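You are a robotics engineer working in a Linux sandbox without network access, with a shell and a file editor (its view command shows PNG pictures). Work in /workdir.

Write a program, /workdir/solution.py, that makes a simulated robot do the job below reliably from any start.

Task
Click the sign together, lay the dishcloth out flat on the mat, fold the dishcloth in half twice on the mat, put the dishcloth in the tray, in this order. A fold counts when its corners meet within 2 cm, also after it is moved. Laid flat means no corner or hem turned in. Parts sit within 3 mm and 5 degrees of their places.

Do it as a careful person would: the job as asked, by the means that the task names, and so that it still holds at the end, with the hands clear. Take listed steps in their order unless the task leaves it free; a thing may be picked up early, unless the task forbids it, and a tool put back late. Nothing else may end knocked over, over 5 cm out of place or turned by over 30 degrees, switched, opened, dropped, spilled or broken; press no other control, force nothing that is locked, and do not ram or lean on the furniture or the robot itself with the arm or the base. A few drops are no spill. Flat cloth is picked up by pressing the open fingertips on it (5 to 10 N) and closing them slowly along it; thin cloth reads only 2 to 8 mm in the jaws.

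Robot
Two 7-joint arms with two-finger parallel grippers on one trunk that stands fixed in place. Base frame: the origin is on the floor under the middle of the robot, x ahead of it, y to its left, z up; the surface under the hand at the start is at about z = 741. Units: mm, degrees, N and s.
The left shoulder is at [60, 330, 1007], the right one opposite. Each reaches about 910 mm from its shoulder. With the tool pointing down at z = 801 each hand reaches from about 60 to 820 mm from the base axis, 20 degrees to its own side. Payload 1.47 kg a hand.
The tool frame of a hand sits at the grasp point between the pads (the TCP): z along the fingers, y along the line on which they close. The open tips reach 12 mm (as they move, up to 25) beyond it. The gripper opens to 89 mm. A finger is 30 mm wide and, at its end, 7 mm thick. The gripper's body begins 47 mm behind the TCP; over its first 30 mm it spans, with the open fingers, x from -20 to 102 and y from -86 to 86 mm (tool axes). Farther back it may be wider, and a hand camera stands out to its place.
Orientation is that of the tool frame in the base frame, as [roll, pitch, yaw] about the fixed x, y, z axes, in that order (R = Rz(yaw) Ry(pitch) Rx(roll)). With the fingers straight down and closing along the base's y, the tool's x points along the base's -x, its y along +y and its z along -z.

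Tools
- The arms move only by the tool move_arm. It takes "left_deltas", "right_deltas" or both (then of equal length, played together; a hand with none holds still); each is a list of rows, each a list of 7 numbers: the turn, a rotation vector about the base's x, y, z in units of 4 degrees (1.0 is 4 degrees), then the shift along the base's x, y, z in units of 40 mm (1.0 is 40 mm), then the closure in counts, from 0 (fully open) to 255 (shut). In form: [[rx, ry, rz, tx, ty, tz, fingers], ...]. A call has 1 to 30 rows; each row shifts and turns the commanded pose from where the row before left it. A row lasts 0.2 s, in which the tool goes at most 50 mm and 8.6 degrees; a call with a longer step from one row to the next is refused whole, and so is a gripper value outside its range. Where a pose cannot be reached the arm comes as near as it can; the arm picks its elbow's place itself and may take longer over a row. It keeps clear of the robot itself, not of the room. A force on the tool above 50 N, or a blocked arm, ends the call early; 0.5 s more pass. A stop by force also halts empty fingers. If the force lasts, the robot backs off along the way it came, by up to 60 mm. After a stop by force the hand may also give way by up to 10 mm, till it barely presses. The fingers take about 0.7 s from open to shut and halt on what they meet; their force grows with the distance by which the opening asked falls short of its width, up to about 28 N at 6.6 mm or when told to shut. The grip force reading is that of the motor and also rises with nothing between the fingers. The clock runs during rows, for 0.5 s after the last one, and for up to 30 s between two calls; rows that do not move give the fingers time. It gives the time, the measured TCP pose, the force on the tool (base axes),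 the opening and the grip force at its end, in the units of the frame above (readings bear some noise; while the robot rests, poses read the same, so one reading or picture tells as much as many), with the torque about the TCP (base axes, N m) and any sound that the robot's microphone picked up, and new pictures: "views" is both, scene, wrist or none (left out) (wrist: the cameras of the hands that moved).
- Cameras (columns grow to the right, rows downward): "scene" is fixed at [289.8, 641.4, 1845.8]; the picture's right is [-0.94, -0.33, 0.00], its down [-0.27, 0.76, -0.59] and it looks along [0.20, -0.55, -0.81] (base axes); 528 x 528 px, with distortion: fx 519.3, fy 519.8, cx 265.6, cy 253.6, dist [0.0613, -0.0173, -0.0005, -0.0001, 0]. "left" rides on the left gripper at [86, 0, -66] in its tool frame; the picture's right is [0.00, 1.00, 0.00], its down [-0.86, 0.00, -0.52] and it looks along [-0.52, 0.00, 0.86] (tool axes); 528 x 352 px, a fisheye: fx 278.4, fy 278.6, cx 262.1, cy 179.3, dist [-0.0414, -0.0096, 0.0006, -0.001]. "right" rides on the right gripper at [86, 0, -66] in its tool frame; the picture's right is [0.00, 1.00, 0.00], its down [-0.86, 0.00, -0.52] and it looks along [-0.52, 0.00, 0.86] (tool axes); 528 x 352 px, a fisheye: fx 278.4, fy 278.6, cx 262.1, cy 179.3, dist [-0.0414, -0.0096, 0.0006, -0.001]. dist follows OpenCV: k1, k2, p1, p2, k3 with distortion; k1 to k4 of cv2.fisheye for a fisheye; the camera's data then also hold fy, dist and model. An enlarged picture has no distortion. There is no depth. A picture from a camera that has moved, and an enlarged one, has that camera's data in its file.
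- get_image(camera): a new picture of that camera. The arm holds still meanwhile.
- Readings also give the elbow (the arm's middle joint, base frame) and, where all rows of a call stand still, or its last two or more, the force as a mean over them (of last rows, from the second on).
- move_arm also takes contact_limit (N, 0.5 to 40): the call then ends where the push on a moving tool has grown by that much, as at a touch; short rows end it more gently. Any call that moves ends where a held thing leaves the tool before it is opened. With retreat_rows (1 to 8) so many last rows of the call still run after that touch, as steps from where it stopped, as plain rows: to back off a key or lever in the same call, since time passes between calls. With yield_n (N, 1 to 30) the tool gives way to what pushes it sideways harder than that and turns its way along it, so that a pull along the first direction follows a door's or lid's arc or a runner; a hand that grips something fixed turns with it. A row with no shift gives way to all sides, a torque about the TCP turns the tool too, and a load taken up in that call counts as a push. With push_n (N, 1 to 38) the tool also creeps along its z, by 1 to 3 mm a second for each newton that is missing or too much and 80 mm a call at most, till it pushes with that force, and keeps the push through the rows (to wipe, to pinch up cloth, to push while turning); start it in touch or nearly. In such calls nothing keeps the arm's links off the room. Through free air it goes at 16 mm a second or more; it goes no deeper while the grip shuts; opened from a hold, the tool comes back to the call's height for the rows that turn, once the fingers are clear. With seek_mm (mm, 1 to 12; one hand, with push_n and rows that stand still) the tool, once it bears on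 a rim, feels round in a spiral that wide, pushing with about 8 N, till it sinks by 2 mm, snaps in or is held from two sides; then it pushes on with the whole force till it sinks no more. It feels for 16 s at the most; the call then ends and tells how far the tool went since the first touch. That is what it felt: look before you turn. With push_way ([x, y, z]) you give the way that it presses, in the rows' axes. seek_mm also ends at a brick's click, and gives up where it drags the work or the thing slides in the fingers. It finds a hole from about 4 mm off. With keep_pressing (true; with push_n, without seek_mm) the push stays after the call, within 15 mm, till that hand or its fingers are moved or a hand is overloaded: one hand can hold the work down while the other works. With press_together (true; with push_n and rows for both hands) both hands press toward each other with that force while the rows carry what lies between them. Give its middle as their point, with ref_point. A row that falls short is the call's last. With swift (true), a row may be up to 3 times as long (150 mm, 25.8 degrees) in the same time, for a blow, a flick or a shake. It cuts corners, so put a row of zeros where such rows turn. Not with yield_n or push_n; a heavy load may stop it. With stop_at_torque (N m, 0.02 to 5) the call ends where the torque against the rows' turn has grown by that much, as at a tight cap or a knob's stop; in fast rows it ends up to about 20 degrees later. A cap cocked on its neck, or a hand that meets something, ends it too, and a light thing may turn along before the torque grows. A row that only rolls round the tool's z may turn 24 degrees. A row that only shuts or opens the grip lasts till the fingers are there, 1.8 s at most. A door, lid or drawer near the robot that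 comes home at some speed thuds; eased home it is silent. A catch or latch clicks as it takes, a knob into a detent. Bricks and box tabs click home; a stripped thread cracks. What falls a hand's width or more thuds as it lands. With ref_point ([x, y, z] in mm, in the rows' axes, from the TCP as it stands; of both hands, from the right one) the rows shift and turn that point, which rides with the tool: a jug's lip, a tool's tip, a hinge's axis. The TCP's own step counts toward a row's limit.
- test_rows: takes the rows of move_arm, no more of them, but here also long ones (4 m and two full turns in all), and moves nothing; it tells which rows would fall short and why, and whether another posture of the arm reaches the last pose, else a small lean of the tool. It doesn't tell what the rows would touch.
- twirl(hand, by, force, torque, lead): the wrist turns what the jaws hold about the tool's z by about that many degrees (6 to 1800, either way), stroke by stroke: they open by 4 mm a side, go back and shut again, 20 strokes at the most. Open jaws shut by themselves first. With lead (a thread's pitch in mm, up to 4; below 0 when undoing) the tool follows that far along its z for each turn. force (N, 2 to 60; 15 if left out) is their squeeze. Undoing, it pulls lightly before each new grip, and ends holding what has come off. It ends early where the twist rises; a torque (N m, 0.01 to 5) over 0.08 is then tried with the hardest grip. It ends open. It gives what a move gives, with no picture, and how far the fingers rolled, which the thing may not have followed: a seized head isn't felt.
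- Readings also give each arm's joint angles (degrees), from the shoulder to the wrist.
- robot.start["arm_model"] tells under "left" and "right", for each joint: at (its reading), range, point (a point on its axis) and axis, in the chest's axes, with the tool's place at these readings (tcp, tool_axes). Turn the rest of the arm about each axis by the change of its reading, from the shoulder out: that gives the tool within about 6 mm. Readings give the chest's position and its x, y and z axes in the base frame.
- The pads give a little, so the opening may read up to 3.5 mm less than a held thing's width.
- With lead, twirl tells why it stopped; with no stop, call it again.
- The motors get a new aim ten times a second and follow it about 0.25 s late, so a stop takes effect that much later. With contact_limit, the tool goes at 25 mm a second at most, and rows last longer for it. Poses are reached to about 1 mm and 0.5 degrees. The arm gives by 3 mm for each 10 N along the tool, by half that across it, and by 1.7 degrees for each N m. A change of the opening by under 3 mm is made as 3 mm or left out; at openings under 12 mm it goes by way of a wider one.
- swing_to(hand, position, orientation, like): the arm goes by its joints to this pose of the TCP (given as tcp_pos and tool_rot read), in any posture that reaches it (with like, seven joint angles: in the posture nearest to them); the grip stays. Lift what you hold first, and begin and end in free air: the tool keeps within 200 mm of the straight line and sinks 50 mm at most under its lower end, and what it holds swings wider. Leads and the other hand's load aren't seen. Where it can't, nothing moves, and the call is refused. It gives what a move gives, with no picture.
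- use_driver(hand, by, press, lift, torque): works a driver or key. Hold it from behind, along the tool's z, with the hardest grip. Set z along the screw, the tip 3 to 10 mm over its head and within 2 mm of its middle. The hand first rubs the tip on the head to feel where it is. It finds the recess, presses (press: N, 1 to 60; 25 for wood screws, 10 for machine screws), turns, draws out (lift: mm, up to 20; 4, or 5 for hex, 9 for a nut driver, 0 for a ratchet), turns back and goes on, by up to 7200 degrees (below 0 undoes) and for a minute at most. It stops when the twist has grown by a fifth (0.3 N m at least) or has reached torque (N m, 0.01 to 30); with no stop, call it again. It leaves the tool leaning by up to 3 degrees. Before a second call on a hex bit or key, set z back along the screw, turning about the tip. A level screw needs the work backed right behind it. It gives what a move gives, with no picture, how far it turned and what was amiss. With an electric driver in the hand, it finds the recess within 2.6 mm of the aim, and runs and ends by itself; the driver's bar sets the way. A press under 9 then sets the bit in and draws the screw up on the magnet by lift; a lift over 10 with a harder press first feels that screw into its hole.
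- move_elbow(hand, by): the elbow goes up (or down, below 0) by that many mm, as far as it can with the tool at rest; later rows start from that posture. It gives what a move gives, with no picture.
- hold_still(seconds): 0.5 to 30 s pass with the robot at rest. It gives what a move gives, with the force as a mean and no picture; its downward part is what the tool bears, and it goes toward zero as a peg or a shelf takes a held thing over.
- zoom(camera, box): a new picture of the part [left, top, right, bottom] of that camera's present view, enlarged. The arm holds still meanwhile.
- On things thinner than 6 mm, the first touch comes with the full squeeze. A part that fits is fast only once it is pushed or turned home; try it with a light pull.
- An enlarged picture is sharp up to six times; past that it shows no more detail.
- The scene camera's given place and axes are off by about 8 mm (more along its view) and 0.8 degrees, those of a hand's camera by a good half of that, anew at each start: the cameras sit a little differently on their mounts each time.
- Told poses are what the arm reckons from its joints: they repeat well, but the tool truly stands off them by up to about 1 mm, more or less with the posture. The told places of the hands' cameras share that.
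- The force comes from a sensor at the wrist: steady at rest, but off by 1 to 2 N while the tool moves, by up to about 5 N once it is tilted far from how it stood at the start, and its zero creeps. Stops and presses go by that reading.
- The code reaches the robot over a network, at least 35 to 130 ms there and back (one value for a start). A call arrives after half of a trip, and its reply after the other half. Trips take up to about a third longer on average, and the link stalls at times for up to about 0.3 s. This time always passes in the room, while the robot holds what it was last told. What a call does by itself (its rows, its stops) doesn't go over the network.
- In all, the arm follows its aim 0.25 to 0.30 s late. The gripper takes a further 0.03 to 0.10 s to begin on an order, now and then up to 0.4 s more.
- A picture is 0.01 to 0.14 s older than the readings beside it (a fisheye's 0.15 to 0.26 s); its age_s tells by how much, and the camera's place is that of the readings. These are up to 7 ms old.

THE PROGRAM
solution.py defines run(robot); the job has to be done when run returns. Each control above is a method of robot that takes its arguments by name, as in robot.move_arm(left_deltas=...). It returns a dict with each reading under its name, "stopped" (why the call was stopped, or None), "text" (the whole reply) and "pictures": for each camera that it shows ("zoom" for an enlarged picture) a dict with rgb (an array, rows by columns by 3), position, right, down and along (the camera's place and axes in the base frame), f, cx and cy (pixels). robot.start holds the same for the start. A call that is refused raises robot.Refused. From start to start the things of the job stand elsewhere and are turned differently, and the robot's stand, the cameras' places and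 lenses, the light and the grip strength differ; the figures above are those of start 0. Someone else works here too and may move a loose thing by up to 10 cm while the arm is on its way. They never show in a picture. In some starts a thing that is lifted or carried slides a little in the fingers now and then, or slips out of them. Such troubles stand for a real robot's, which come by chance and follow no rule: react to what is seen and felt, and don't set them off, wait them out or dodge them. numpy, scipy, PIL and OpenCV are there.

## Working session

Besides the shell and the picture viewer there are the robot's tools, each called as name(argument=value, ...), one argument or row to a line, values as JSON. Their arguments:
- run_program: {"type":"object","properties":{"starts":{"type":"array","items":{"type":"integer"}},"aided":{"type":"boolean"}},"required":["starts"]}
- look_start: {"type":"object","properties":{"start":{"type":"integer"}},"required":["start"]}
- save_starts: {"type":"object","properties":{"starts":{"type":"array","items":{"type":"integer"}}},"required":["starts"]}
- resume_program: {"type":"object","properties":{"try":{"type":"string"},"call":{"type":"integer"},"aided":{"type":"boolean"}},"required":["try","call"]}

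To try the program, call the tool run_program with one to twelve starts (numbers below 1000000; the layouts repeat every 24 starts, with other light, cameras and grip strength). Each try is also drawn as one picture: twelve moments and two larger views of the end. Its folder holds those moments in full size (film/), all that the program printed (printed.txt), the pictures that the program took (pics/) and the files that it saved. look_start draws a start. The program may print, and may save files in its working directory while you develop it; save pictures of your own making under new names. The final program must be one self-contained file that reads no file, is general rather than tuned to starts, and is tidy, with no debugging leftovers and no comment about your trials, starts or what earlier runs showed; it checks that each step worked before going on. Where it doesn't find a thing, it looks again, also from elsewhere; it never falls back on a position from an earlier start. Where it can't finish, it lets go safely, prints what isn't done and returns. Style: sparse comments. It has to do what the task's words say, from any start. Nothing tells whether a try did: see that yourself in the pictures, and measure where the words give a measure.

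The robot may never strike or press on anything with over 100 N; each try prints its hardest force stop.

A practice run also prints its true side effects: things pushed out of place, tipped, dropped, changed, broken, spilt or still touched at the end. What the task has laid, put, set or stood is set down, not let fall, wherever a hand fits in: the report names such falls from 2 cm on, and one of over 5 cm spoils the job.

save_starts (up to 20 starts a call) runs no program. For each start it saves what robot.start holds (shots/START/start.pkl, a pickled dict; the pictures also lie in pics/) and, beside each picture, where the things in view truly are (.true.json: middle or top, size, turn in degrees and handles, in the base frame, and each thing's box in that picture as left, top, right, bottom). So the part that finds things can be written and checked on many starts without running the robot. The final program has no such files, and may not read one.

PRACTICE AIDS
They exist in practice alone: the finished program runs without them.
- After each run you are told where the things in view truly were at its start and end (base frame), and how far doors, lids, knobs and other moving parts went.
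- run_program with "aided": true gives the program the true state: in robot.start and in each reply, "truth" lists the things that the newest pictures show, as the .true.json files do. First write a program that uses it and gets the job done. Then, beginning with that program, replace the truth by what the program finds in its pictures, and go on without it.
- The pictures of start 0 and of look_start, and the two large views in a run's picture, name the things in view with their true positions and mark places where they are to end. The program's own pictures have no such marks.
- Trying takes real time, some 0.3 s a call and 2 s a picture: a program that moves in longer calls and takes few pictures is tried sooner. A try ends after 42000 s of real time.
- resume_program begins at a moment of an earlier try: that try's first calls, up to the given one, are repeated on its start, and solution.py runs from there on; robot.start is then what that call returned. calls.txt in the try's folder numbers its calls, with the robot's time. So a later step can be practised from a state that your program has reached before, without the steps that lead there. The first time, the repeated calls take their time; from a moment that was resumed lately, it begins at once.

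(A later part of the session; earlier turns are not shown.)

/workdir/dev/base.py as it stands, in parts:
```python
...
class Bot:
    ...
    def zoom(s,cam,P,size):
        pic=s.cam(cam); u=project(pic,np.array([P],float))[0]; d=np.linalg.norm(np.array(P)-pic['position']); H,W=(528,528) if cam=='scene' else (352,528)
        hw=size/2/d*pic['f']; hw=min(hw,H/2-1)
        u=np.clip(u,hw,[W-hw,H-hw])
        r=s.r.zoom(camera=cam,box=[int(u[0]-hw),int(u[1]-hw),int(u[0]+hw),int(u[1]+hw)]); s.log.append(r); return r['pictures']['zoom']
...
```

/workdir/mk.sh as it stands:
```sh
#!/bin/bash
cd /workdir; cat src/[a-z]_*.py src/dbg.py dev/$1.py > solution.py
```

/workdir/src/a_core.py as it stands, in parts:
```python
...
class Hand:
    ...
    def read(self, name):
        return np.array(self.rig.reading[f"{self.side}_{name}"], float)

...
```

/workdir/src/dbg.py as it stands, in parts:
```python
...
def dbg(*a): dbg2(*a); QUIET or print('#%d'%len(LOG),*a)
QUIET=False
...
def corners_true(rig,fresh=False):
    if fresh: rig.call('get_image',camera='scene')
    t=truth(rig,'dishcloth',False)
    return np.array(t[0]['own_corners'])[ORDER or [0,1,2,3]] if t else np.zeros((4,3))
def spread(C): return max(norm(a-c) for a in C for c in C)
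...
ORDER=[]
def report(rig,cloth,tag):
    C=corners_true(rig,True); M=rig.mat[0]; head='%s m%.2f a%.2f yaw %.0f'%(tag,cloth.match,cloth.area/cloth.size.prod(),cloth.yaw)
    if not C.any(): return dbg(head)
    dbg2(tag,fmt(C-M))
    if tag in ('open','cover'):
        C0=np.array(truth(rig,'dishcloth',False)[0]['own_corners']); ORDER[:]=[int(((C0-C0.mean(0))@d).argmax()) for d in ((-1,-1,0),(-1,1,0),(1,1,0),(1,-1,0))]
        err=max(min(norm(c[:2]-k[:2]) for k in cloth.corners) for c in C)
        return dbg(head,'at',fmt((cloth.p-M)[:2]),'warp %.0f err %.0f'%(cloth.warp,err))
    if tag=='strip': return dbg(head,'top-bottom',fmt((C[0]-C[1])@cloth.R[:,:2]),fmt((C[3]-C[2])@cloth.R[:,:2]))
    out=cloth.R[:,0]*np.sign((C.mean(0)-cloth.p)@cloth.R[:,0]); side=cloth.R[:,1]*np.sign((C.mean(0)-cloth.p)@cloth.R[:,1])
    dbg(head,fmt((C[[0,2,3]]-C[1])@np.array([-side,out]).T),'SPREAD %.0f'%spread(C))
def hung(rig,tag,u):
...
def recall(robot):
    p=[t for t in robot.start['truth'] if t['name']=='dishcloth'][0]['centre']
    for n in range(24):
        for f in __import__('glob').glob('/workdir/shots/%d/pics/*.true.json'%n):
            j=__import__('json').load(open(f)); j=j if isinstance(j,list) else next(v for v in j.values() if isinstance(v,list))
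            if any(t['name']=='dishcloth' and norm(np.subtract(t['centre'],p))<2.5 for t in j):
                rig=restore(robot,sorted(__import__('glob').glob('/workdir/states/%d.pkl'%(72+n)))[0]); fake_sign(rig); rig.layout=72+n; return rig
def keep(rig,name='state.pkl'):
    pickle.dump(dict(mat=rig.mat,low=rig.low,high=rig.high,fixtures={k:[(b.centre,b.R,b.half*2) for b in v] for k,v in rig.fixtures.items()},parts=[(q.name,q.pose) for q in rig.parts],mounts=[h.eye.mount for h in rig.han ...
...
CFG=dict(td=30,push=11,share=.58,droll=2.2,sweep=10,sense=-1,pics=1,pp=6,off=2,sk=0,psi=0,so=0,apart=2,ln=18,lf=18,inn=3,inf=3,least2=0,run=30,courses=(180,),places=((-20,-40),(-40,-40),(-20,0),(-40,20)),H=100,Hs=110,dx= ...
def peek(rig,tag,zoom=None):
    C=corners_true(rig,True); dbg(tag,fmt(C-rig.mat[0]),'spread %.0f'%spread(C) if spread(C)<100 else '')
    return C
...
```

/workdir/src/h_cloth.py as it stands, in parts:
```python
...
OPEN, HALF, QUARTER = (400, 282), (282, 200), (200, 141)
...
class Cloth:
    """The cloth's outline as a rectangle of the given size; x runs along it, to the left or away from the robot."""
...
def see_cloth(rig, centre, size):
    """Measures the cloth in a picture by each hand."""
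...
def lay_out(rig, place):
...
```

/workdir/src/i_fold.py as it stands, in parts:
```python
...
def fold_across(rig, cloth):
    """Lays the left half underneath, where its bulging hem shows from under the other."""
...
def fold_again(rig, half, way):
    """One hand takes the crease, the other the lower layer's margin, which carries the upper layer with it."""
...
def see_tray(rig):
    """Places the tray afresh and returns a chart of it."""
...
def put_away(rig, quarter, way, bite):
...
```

```bash
cd /workdir && python3 - <<'E'
d=open('src/dbg.py').read()
d=d.replace("@np.array([-side,out]).T),'SPREAD","@np.array([-out,side]).T),'SPREAD")
open('src/dbg.py','w').write(d)
E
cat > dev/e66.py <<'E'
def run(robot):
    global QUIET,CAP; QUIET=True; c=CFG
    rig=recall(robot); keep(rig); line=[l for l in open('/workdir/dev/cfgs.txt') if l.startswith('%d '%rig.layout)][0][3:].strip(); print('CFG',line)
    c.update(course=0); c.update(eval('dict(%s)'%line))
    if c['course']==0: c.update(courses=(0,),places=((0,-20),(0,20),(-30,0)))
    try:
        cloth=lay_out(rig,rig.mat[0]+Y*350); dbg('flat')
        if c['course']==0: ORDER[:]=ORDER[::-1]
        place,way=fold_across(rig,cloth); QUIET=False
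        half=see_cloth(rig,place,HALF); report(rig,half,'strip')
        place,way=fold_again(rig,half,way)
        q=see_cloth(rig,place,QUARTER); report(rig,q,'quarter'); rig.right.eye.zoom(q.p,300)
        if spread(corners_true(rig))>40: return
        put_away(rig,q,way,c['td'])
        laid=Cloth(see_tray(rig),QUARTER); report(rig,laid,'tray'); rig.right.eye.zoom(laid.p,300)
    except (Failed,Hopeless) as why: print('FAILED',why); peek(rig,'end')
E
cat > dev/cfgs.txt <<'E'
72 course=0,H=100,pics=2
73 course=180,H=100,pics=2
74 course=0,H=85
75 course=0,H=120,so=20
76 course=0,H=100,ln=10,inn=5
77 course=180,H=85,pics=2
78 course=180,H=120
79 course=0,H=120,pics=2
80 course=180,H=100,so=20,ln=10,inn=5
81 course=0,H=85,so=20
82 course=180,H=100
83 course=0,H=100
E
./mk.sh e66 && python3 -c "import solution" && rm -rf runs/11[0-6]_*/pics runs/11[78]_*/film
```

```text
(no output)
```

run_program(
  starts=[72,73,74,75,76,77,78,79,80,81,82,83],
  aided=true,
)

```text
start 72: the program ran to its end; ended at 204 s after 91 calls; force stops 0; side effects: none; picture: runs/121_start72/film.png
truly, at the start (base frame, mm): card frame middle [678.0, -317.0, 769.0], turned -164.0 degrees; offer card middle [693.0, 149.0, 778.0], turned -87.0 degrees; header clip middle [689.0, 272.0, 755.0], turned 82.0 degrees; sign post middle [685.0, -209.0, 749.0], turned 176.0 degrees; sign post middle [670.0, -111.0, 749.0], turned 98.0 degrees; dishcloth middle [458.0, 253.0, 739.0], its own corners [[316.0, 462.0, 741.0], [273.0, 199.0, 674.0], [592.0, 52.0, 742.0], [691.0, 315.0, 741.0]], 100% lying open; mat top [490.0, -100.0, 741.0], turned -90.0 degrees; show tray top [545.0, -543.0, 744.0], turned -80.0 degrees
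truly, at the end (base frame, mm): card frame middle [678.0, -317.0, 769.0], turned -164.0 degrees; offer card middle [693.0, 149.0, 778.0], turned -87.0 degrees; header clip middle [689.0, 272.0, 755.0], turned 82.0 degrees; sign post middle [685.0, -209.0, 749.0], turned 176.0 degrees; sign post middle [670.0, -111.0, 749.0], turned 98.0 degrees; dishcloth middle [525.0, -158.0, 750.0], its own corners [[390.0, -99.0, 742.0], [412.0, -104.0, 742.0], [594.0, -185.0, 742.0], [515.0, -31.0, 742.0]], 35% lying open; mat top [490.0, -100.0, 741.0], turned -90.0 degrees; show tray top [545.0, -543.0, 744.0], turned -80.0 degrees
CFG course=0,H=100,pics=2
#60 strip m0.96 a1.01 yaw 90 top-bottom [6,3] [8,8]
#73 up [[-117,-22],[-52,1],[-140,-28]] S185 [2.4, 2.0]
#90 quarter m0.99 a1.39 yaw 0 [[-182,81],[-79,154],[-204,86]] SPREAD 221

start 73: the program ran to its end; ended at 245 s after 125 calls; force stops 0; side effects: none; picture: runs/121_start73/film.png
truly, at the start (base frame, mm): card frame middle [697.0, -111.0, 769.0], turned 155.0 degrees; offer card middle [720.0, 269.0, 778.0], turned -76.0 degrees; header clip middle [720.0, 394.0, 755.0], turned -136.0 degrees; sign post middle [685.0, 221.0, 750.0], turned -93.0 degrees; sign post middle [765.0, 160.0, 749.0], turned -97.0 degrees; dishcloth middle [477.0, 346.0, 741.0], its own corners [[274.0, 496.0, 736.0], [271.0, 214.0, 738.0], [672.0, 204.0, 741.0], [676.0, 479.0, 741.0]], 100% lying open; mat top [490.0, 0.0, 741.0], turned -90.0 degrees; show tray top [533.0, -393.0, 744.0], turned -91.0 degrees; card block middle [718.0, 269.0, 750.0], turned -76.0 degrees; tray middle [533.0, -393.0, 771.0], turned -91.0 degrees; sign foot middle [715.0, 100.0, 752.0], turned -90.0 degrees
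truly, at the end (base frame, mm): card frame middle [697.0, -111.0, 769.0], turned 155.0 degrees; offer card middle [720.0, 269.0, 778.0], turned -75.0 degrees; header clip middle [720.0, 394.0, 755.0], turned -136.0 degrees; sign post middle [651.0, 226.0, 750.0], turned 98.0 degrees; sign post middle [765.0, 160.0, 749.0], turned -97.0 degrees; dishcloth middle [502.0, -395.0, 748.0], its own corners [[596.0, -315.0, 747.0], [570.0, -304.0, 751.0], [569.0, -304.0, 749.0], [577.0, -304.0, 747.0]], 28% lying open; mat top [490.0, 0.0, 741.0], turned -90.0 degrees; show tray top [533.0, -393.0, 744.0], turned -91.0 degrees; tray middle [533.0, -393.0, 771.0], turned -91.0 degrees
CFG course=180,H=100,pics=2
#60 strip m0.93 a0.96 yaw 90 top-bottom [-1,-10] [3,-3]
#76 up [[-9,-8],[4,-1],[-3,-8]] S16 [3.7, 3.7]
#93 quarter m0.94 a0.98 yaw -2 [[-13,-16],[5,2],[0,3]] SPREAD 25
#104 scoop 7.8 5.6
#107 a 27.0
#109 b 27.0 5.6
#112 c 30.0
#124 tray m0.96 a1.01 yaw 17 [[-15,-16],[8,2],[7,2]] SPREAD 29

start 74: the program ran to its end; ended at 205 s after 89 calls; force stops 0; side effects: none; picture: runs/121_start74/film.png
truly, at the start (base frame, mm): card frame middle [746.0, -218.0, 768.0], turned 42.0 degrees; offer card middle [724.0, 163.0, 778.0], turned -62.0 degrees; header clip middle [749.0, 254.0, 755.0], turned -138.0 degrees; sign post middle [667.0, -189.0, 749.0], turned -68.0 degrees; dishcloth middle [449.0, 237.0, 739.0], its own corners [[273.0, 397.0, 711.0], [276.0, 119.0, 690.0], [634.0, 90.0, 742.0], [655.0, 361.0, 741.0]], 95% lying open; mat top [490.0, -100.0, 741.0], turned -90.0 degrees; show tray top [610.0, -449.0, 744.0], turned -94.0 degrees; card block middle [723.0, 162.0, 750.0], turned -62.0 degrees; sign foot middle [715.0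, 0.0, 752.0], turned -90.0 degrees
truly, at the end (base frame, mm): card frame middle [746.0, -218.0, 768.0], turned 42.0 degrees; offer card middle [724.0, 163.0, 778.0], turned -62.0 degrees; header clip middle [749.0, 254.0, 755.0], turned -138.0 degrees; sign post middle [616.0, 198.0, 749.0], turned 124.0 degrees; sign post middle [667.0, -189.0, 749.0], turned -68.0 degrees; dishcloth middle [476.0, -113.0, 752.0], its own corners [[353.0, -54.0, 742.0], [362.0, -72.0, 742.0], [471.0, -128.0, 742.0], [480.0, -6.0, 742.0]], 31% lying open; mat top [490.0, -100.0, 741.0], turned -90.0 degrees; show tray top [610.0, -449.0, 744.0], turned -94.0 degrees
CFG course=0,H=85
#61 strip m0.96 a1.00 yaw 90 top-bottom [5,4] [9,7]
#71 up [[-79,-34],[-2,0],[-83,-29]] S134 [2.3, 2.8]
#88 quarter m0.95 a1.14 yaw 0 [[-109,56],[9,122],[-118,74]] SPREAD 139

start 75: the program ran to its end; ended at 248 s after 119 calls; force stops 0; side effects: none; picture: runs/121_start75/film.png
truly, at the start (base frame, mm): card frame middle [620.0, -316.0, 769.0], turned -156.0 degrees; offer card middle [679.0, 106.0, 778.0], turned -88.0 degrees; header clip middle [637.0, 122.0, 755.0], turned -90.0 degrees; sign post middle [657.0, -143.0, 749.0], turned 165.0 degrees; sign post middle [663.0, -226.0, 749.0], turned -94.0 degrees; dishcloth middle [408.0, 213.0, 740.0], its own corners [[218.0, 345.0, 702.0], [217.0, 64.0, 725.0], [614.0, 87.0, 741.0], [593.0, 368.0, 741.0]], 100% lying open; mat top [440.0, -150.0, 741.0], turned -90.0 degrees; show tray top [544.0, -545.0, 744.0], turned -101.0 degrees; card block middle [677.0, 106.0, 750.0], turned -88.0 degrees; sign foot middle [665.0, -50.0, 752.0], turned -90.0 degrees; leaflet middle [838.0, -18.0, 873.0],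 turned -98.0 degrees
truly, at the end (base frame, mm): card frame middle [620.0, -316.0, 769.0], turned -156.0 degrees; offer card middle [679.0, 106.0, 778.0], turned -88.0 degrees; header clip middle [637.0, 122.0, 755.0], turned -90.0 degrees; sign post middle [657.0, -143.0, 749.0], turned 165.0 degrees; sign post middle [663.0, -226.0, 749.0], turned -94.0 degrees; dishcloth middle [534.0, -484.0, 765.0], its own corners [[402.0, -526.0, 751.0], [438.0, -520.0, 745.0], [510.0, -379.0, 757.0], [503.0, -360.0, 771.0]], 34% lying open; mat top [440.0, -150.0, 741.0], turned -90.0 degrees; show tray top [544.0, -545.0, 744.0], turned -101.0 degrees; tray middle [544.0, -545.0, 771.0], turned -101.0 degrees
CFG course=0,H=120,so=20
#60 strip m0.96 a1.00 yaw 90 top-bottom [5,4] [8,8]
#70 up [[-7,-22],[-7,-22],[-15,-22]] S41 [2.6, 2.3]
#87 quarter m0.92 a0.99 yaw -2 [[-13,-8],[-10,23],[-24,22]] SPREAD 33
#98 scoop 4.3 2.3
#101 a 108.0
#103 b 147.0 2.3
#106 c 195.0
#118 tray m0.82 a1.03 yaw 39 [[-145,-64],[7,19],[-176,-46]] SPREAD 195

start 76: the program ran to its end; ended at 103 s after 56 calls; force stops 0; side effects: none; picture: runs/121_start76/film.png
truly, at the start (base frame, mm): card frame middle [619.0, -209.0, 769.0], turned 18.0 degrees; offer card middle [644.0, 78.0, 778.0], turned -92.0 degrees; header clip middle [706.0, 148.0, 755.0], turned 96.0 degrees; sign post middle [659.0, -328.0, 749.0], turned 115.0 degrees; sign post middle [742.0, -320.0, 749.0], turned -153.0 degrees; dishcloth middle [402.0, 270.0, 739.0], its own corners [[249.0, 472.0, 741.0], [223.0, 204.0, 671.0], [547.0, 77.0, 742.0], [631.0, 345.0, 741.0]], 100% lying open; mat top [440.0, -150.0, 741.0], turned -90.0 degrees; show tray top [490.0, -585.0, 744.0],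 turned -92.0 degrees
truly, at the end (base frame, mm): card frame middle [619.0, -209.0, 769.0], turned 18.0 degrees; offer card middle [644.0, 78.0, 778.0], turned -92.0 degrees; header clip middle [706.0, 148.0, 755.0], turned 96.0 degrees; sign post middle [659.0, -328.0, 749.0], turned 115.0 degrees; sign post middle [742.0, -320.0, 749.0], turned -153.0 degrees; dishcloth middle [442.0, -144.0, 742.0], its own corners [[302.0, -353.0, 742.0], [577.0, -344.0, 742.0], [577.0, 50.0, 742.0], [298.0, 50.0, 742.0]], 100% lying open; mat top [440.0, -150.0, 741.0], turned -90.0 degrees; show tray top [490.0, -585.0, 744.0], turned -92.0 degrees
CFG course=0,H=100,ln=10,inn=5
FAILED the hands cannot reach the cloth

start 77: the program ran to its end; ended at 241 s after 126 calls; force stops 0; side effects: none; picture: runs/121_start77/film.png
truly, at the start (base frame, mm): card frame middle [683.0, -55.0, 768.0], turned -178.0 degrees; offer card middle [697.0, 162.0, 778.0], turned -103.0 degrees; header clip middle [634.0, 251.0, 755.0], turned 95.0 degrees; sign post middle [738.0, -223.0, 749.0], turned 125.0 degrees; sign post middle [677.0, -166.0, 749.0], turned -86.0 degrees; dishcloth middle [400.0, 307.0, 739.0], its own corners [[221.0, 406.0, 675.0], [227.0, 132.0, 738.0], [622.0, 213.0, 741.0], [561.0, 488.0, 741.0]], 100% lying open; mat top [440.0, -50.0, 741.0], turned -90.0 degrees; show tray top [524.0, -487.0, 744.0], turned -81.0 degrees; sign foot middle [665.0, 50.0, 752.0], turned -90.0 degrees; card block middle [696.0, 162.0, 750.0], turned -103.0 degrees; tray middle [524.0, -487.0, 771.0], turned -81.0 degrees
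truly, at the end (base frame, mm): card frame middle [683.0, -55.0, 768.0], turned -178.0 degrees; offer card middle [697.0, 162.0, 778.0], turned -103.0 degrees; header clip middle [634.0, 251.0, 755.0], turned 95.0 degrees; sign post middle [738.0, -223.0, 749.0], turned 125.0 degrees; sign post middle [677.0, -166.0, 749.0], turned -86.0 degrees; dishcloth middle [501.0, -495.0, 750.0], its own corners [[609.0, -434.0, 747.0], [571.0, -404.0, 748.0], [571.0, -405.0, 747.0], [581.0, -410.0, 745.0]], 28% lying open; mat top [440.0, -50.0, 741.0], turned -90.0 degrees; show tray top [524.0, -487.0, 744.0], turned -81.0 degrees; tray middle [524.0, -487.0, 771.0], turned -81.0 degrees
CFG course=180,H=85,pics=2
#64 strip m0.93 a0.96 yaw 89 top-bottom [4,-18] [7,-2]
#77 up [[-11,-10],[5,1],[3,-4]] S30 [3.7, 3.7]
#94 quarter m0.99 a1.07 yaw -5 [[-20,-26],[4,5],[1,6]] SPREAD 40
#105 scoop 7.1 4.4
#108 a 40.0
#110 b 38.0 4.4
#113 c 49.0
#125 tray m0.96 a1.02 yaw 12 [[-22,-29],[9,7],[8,8]] SPREAD 48

start 78: the program ran to its end; ended at 251 s after 123 calls; force stops 0; side effects: none; picture: runs/121_start78/film.png
truly, at the start (base frame, mm): card frame middle [730.0, -184.0, 768.0], turned 11.0 degrees; offer card middle [705.0, 273.0, 778.0], turned -88.0 degrees; header clip middle [632.0, 271.0, 755.0], turned 58.0 degrees; sign post middle [732.0, 163.0, 749.0], turned -108.0 degrees; sign post middle [698.0, 32.0, 749.0], turned -12.0 degrees; dishcloth middle [421.0, 375.0, 740.0], its own corners [[241.0, 553.0, 741.0], [213.0, 275.0, 709.0], [593.0, 205.0, 742.0], [638.0, 483.0, 741.0]], 100% lying open; mat top [440.0, 50.0, 741.0], turned -90.0 degrees; show tray top [475.0, -394.0, 744.0], turned -90.0 degrees; tray middle [475.0,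 -394.0, 771.0], turned -90.0 degrees; sign foot middle [665.0, 150.0, 752.0], turned -90.0 degrees; card block middle [703.0, 273.0, 750.0], turned -88.0 degrees
truly, at the end (base frame, mm): card frame middle [730.0, -184.0, 768.0], turned 11.0 degrees; offer card middle [705.0, 273.0, 778.0], turned -88.0 degrees; header clip middle [632.0, 271.0, 755.0], turned 58.0 degrees; sign post middle [732.0, 163.0, 749.0], turned -108.0 degrees; sign post middle [698.0, 32.0, 749.0], turned -12.0 degrees; dishcloth middle [443.0, -407.0, 750.0], its own corners [[551.0, -352.0, 746.0], [530.0, -331.0, 750.0], [526.0, -333.0, 748.0], [538.0, -340.0, 747.0]], 28% lying open; mat top [440.0, 50.0, 741.0], turned -90.0 degrees; show tray top [475.0, -394.0, 744.0], turned -90.0 degrees; tray middle [475.0, -394.0, 771.0], turned -90.0 degrees
CFG course=180,H=120
#62 strip m0.92 a0.96 yaw 90 top-bottom [-3,-7] [-1,-5]
#73 up [[-6,-2],[10,3],[3,-3]] S21 [3.6, 3.6]
#90 quarter m0.99 a1.06 yaw -2 [[-12,-14],[10,8],[6,9]] SPREAD 31
#102 scoop 8.4 6.4
#105 a 30.0
#107 b 32.0 6.9
#110 c 32.0
#122 tray m0.95 a1.00 yaw 4 [[-12,-13],[12,8],[7,9]] SPREAD 31

start 79: the program ran to its end; ended at 250 s after 124 calls; force stops 0; side effects: none; picture: runs/121_start79/film.png
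truly, at the start (base frame, mm): card frame middle [712.0, -244.0, 768.0], turned 175.0 degrees; offer card middle [581.0, 219.0, 778.0], turned -60.0 degrees; header clip middle [592.0, 334.0, 755.0], turned -137.0 degrees; sign post middle [651.0, -147.0, 749.0], turned -98.0 degrees; sign post middle [597.0, -94.0, 749.0], turned 95.0 degrees; dishcloth middle [361.0, 337.0, 739.0], its own corners [[212.0, 542.0, 741.0], [173.0, 276.0, 679.0], [502.0, 141.0, 742.0], [592.0, 407.0, 741.0]], 100% lying open; mat top [390.0, -50.0, 741.0], turned -90.0 degrees; show tray top [499.0, -434.0, 744.0], turned -95.0 degrees; card block middle [579.0, 218.0, 750.0], turned -60.0 degrees; sign foot middle [615.0, 50.0, 752.0], turned -90.0 degrees; leaflet middle [812.0, 90.0, 873.0], turned -90.0 degrees
truly, at the end (base frame, mm): card frame middle [712.0, -244.0, 768.0], turned 175.0 degrees; offer card middle [581.0, 219.0, 778.0], turned -60.0 degrees; header clip middle [586.0, 335.0, 755.0], turned -144.0 degrees; sign post middle [651.0, -147.0, 749.0], turned -98.0 degrees; sign post middle [597.0, -94.0, 749.0], turned 95.0 degrees; dishcloth middle [468.0, -408.0, 751.0], its own corners [[344.0, -412.0, 762.0], [363.0, -410.0, 747.0], [394.0, -313.0, 768.0], [383.0, -314.0, 769.0]], 33% lying open; mat top [390.0, -50.0, 741.0], turned -90.0 degrees; show tray top [499.0, -434.0, 744.0], turned -95.0 degrees; tray middle [499.0, -434.0, 771.0], turned -95.0 degrees
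CFG course=0,H=120,pics=2
#61 strip m0.97 a1.01 yaw 90 top-bottom [4,7] [7,8]
#74 up [[-20,-20],[-21,-21],[-37,-32]] S66 [2.7, 2.4]
#91 quarter m0.96 a1.04 yaw -5 [[-22,-33],[-16,-6],[-31,-11]] SPREAD 40
#103 scoop 2.4 2.1
#106 a 76.0
#108 b 116.0 2.1
#111 c 111.0
#123 tray m0.94 a1.25 yaw 30 [[-75,-69],[-10,5],[-93,-61]] SPREAD 111

start 80: the program ran to its end; ended at 327 s after 161 calls; force stops 0; side effects: none; picture: runs/121_start80/film.png
truly, at the start (base frame, mm): card frame middle [684.0, -127.0, 768.0], turned -114.0 degrees; offer card middle [679.0, 257.0, 778.0], turned -88.0 degrees; header clip middle [702.0, 403.0, 755.0], turned 6.0 degrees; sign post middle [610.0, 261.0, 749.0], turned -27.0 degrees; sign post middle [803.0, -183.0, 749.0], turned 130.0 degrees; dishcloth middle [409.0, 314.0, 740.0], its own corners [[273.0, 526.0, 741.0], [222.0, 265.0, 677.0], [545.0, 121.0, 742.0], [633.0, 347.0, 741.0]], 97% lying open; mat top [440.0, 0.0, 741.0], turned -90.0 degrees; show tray top [522.0, -421.0, 744.0], turned -87.0 degrees; card block middle [677.0, 256.0, 750.0], turned -88.0 degrees; sign foot middle [665.0, 100.0, 752.0], turned -90.0 degrees; tray middle [522.0, -421.0, 771.0], turned -87.0 degrees
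truly, at the end (base frame, mm): card frame middle [684.0, -127.0, 768.0], turned -114.0 degrees; offer card middle [679.0, 257.0, 778.0], turned -88.0 degrees; header clip middle [702.0, 403.0, 755.0], turned 6.0 degrees; sign post middle [610.0, 261.0, 749.0], turned -27.0 degrees; sign post middle [803.0, -183.0, 749.0], turned 130.0 degrees; dishcloth middle [477.0, -426.0, 749.0], its own corners [[585.0, -365.0, 746.0], [561.0, -349.0, 751.0], [561.0, -353.0, 749.0], [572.0, -359.0, 747.0]], 27% lying open; mat top [440.0, 0.0, 741.0], turned -90.0 degrees; show tray top [522.0, -421.0, 744.0], turned -87.0 degrees; tray middle [522.0, -421.0, 771.0], turned -87.0 degrees
CFG course=180,H=100,so=20,ln=10,inn=5
#101 strip m0.92 a0.96 yaw 90 top-bottom [2,-11] [4,-5]
#112 up [[-12,-7],[7,-1],[1,-7]] S24 [3.6, 5.6]
#128 quarter m0.98 a1.04 yaw -5 [[-14,-11],[7,0],[1,2]] SPREAD 24
#140 scoop 7.6 4.8
#143 a 26.0
#145 b 21.0 4.8
#148 c 29.0
#160 tray m0.94 a0.99 yaw 5 [[-12,-7],[10,7],[10,11]] SPREAD 29

start 81: the program ran to its end; ended at 104 s after 58 calls; force stops 0; side effects: none; picture: runs/121_start81/film.png
truly, at the start (base frame, mm): card frame middle [617.0, -348.0, 769.0], turned 26.0 degrees; offer card middle [626.0, 85.0, 778.0], turned -78.0 degrees; header clip middle [719.0, 137.0, 755.0], turned -104.0 degrees; sign post middle [661.0, -264.0, 749.0], turned -124.0 degrees; sign post middle [740.0, -372.0, 749.0], turned -28.0 degrees; dishcloth middle [470.0, 277.0, 741.0], its own corners [[259.0, 416.0, 741.0], [270.0, 134.0, 741.0], [672.0, 145.0, 741.0], [661.0, 426.0, 741.0]], 100% lying open; mat top [440.0, -150.0, 741.0], turned -90.0 degrees; show tray top [560.0, -562.0, 744.0], turned -90.0 degrees; card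 block middle [625.0, 85.0, 750.0], turned -78.0 degrees; sign foot middle [665.0, -50.0, 752.0], turned -90.0 degrees; leaflet middle [859.0, -50.0, 873.0], turned -90.0 degrees
truly, at the end (base frame, mm): card frame middle [617.0, -348.0, 769.0], turned 26.0 degrees; offer card middle [626.0, 85.0, 778.0], turned -78.0 degrees; header clip middle [719.0, 137.0, 755.0], turned -104.0 degrees; sign post middle [661.0, -264.0, 749.0], turned -124.0 degrees; sign post middle [740.0, -372.0, 749.0], turned -28.0 degrees; dishcloth middle [439.0, -144.0, 742.0], its own corners [[298.0, -351.0, 742.0], [577.0, -344.0, 747.0], [573.0, 55.0, 742.0], [294.0, 50.0, 742.0]], 100% lying open; mat top [440.0, -150.0, 741.0], turned -90.0 degrees; show tray top [560.0, -562.0, 744.0], turned -90.0 degrees
CFG course=0,H=85,so=20
FAILED the hands cannot reach the cloth

start 82: the program ran to its end; ended at 243 s after 122 calls; force stops 0; side effects: none; picture: runs/121_start82/film.png
truly, at the start (base frame, mm): card frame middle [700.0, -240.0, 768.0], turned -79.0 degrees; offer card middle [743.0, 162.0, 778.0], turned -100.0 degrees; header clip middle [721.0, 269.0, 755.0], turned -3.0 degrees; sign post middle [676.0, -98.0, 750.0], turned -20.0 degrees; sign post middle [767.0, -70.0, 749.0], turned 109.0 degrees; dishcloth middle [461.0, 312.0, 740.0], its own corners [[267.0, 431.0, 698.0], [274.0, 153.0, 736.0], [673.0, 198.0, 741.0], [637.0, 477.0, 741.0]], 100% lying open; mat top [490.0, -50.0, 741.0], turned -90.0 degrees; show tray top [592.0, -472.0, 744.0], turned -91.0 degrees; sign foot middle [715.0, 50.0, 752.0], turned -90.0 degrees
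truly, at the end (base frame, mm): card frame middle [700.0, -240.0, 768.0], turned -79.0 degrees; offer card middle [743.0, 162.0, 778.0], turned -100.0 degrees; header clip middle [721.0, 269.0, 755.0], turned -3.0 degrees; sign post middle [676.0, -98.0, 750.0], turned -20.0 degrees; sign post middle [767.0, -70.0, 749.0], turned 109.0 degrees; dishcloth middle [560.0, -476.0, 749.0], its own corners [[649.0, -388.0, 748.0], [609.0, -384.0, 751.0], [620.0, -381.0, 749.0], [630.0, -381.0, 749.0]], 27% lying open; mat top [490.0, -50.0, 741.0], turned -90.0 degrees; show tray top [592.0, -472.0, 744.0], turned -91.0 degrees; tray middle [592.0, -472.0, 771.0], turned -91.0 degrees
CFG course=180,H=100
#62 strip m0.93 a0.96 yaw 90 top-bottom [3,-10] [5,-2]
#72 up [[-11,-7],[7,0],[-1,-8]] S23 [3.6, 6.9]
#89 quarter m0.92 a0.96 yaw -4 [[-15,-16],[5,1],[-2,0]] SPREAD 26
#101 scoop 7.5 4.8
#104 a 27.0
#106 b 41.0 4.8
#109 c 41.0
#121 tray m0.95 a1.01 yaw 20 [[-15,-13],[9,3],[21,4]] SPREAD 40

start 83: the program ran to its end; ended at 194 s after 90 calls; force stops 0; side effects: none; picture: runs/121_start83/film.png
truly, at the start (base frame, mm): card frame middle [715.0, -44.0, 768.0], turned 104.0 degrees; offer card middle [625.0, 317.0, 778.0], turned -119.0 degrees; header clip middle [758.0, 407.0, 755.0], turned -20.0 degrees; sign post middle [694.0, -169.0, 749.0], turned -71.0 degrees; sign post middle [615.0, 53.0, 750.0], turned -17.0 degrees; dishcloth middle [400.0, 460.0, 739.0], its own corners [[233.0, 651.0, 740.0], [225.0, 379.0, 673.0], [556.0, 276.0, 742.0], [623.0, 549.0, 741.0]], 99% lying open; mat top [440.0, 50.0, 741.0], turned -90.0 degrees; show tray top [565.0, -367.0, 744.0], turned -94.0 degrees; card block middle [623.0,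 318.0, 750.0], turned -119.0 degrees; tray middle [565.0, -367.0, 771.0], turned -94.0 degrees; sign foot middle [665.0, 150.0, 752.0], turned -90.0 degrees
truly, at the end (base frame, mm): card frame middle [715.0, -44.0, 768.0], turned 104.0 degrees; offer card middle [625.0, 317.0, 778.0], turned -119.0 degrees; header clip middle [758.0, 407.0, 755.0], turned -20.0 degrees; sign post middle [694.0, -169.0, 749.0], turned -71.0 degrees; sign post middle [618.0, 47.0, 750.0], turned -102.0 degrees; dishcloth middle [440.0, -26.0, 746.0], its own corners [[330.0, 40.0, 742.0], [338.0, 21.0, 742.0], [369.0, 56.0, 742.0], [335.0, 21.0, 743.0]], 28% lying open; mat top [440.0, 50.0, 741.0], turned -90.0 degrees; show tray top [565.0, -367.0, 744.0], turned -94.0 degrees
CFG course=0,H=100
#61 strip m0.94 a1.00 yaw 91 top-bottom [21,27] [23,4]
#72 up [[-28,-33],[-31,-36],[-35,-21]] S50 [2.5, 5.9]
#89 quarter m0.97 a1.07 yaw 2 [[-32,-34],[-35,-34],[-39,-15]] SPREAD 49
```

```bash
cd /workdir; ls; wc -l src/*.py
```

```text
dev
lastz.sh
lastz2.sh
mk.sh
ms.sh
pics
pk.sh
runs
shots
solution.py
src
start0
states
tmp
   398 src/a_core.py
    81 src/b_view.py
   124 src/c_fit.py
   221 src/d_parts.py
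   129 src/dbg.py
   290 src/e_chart.py
    71 src/f_plan.py
   292 src/g_sign.py
   233 src/h_cloth.py
   188 src/i_fold.py
    36 src/j_main.py
  2063 total
```

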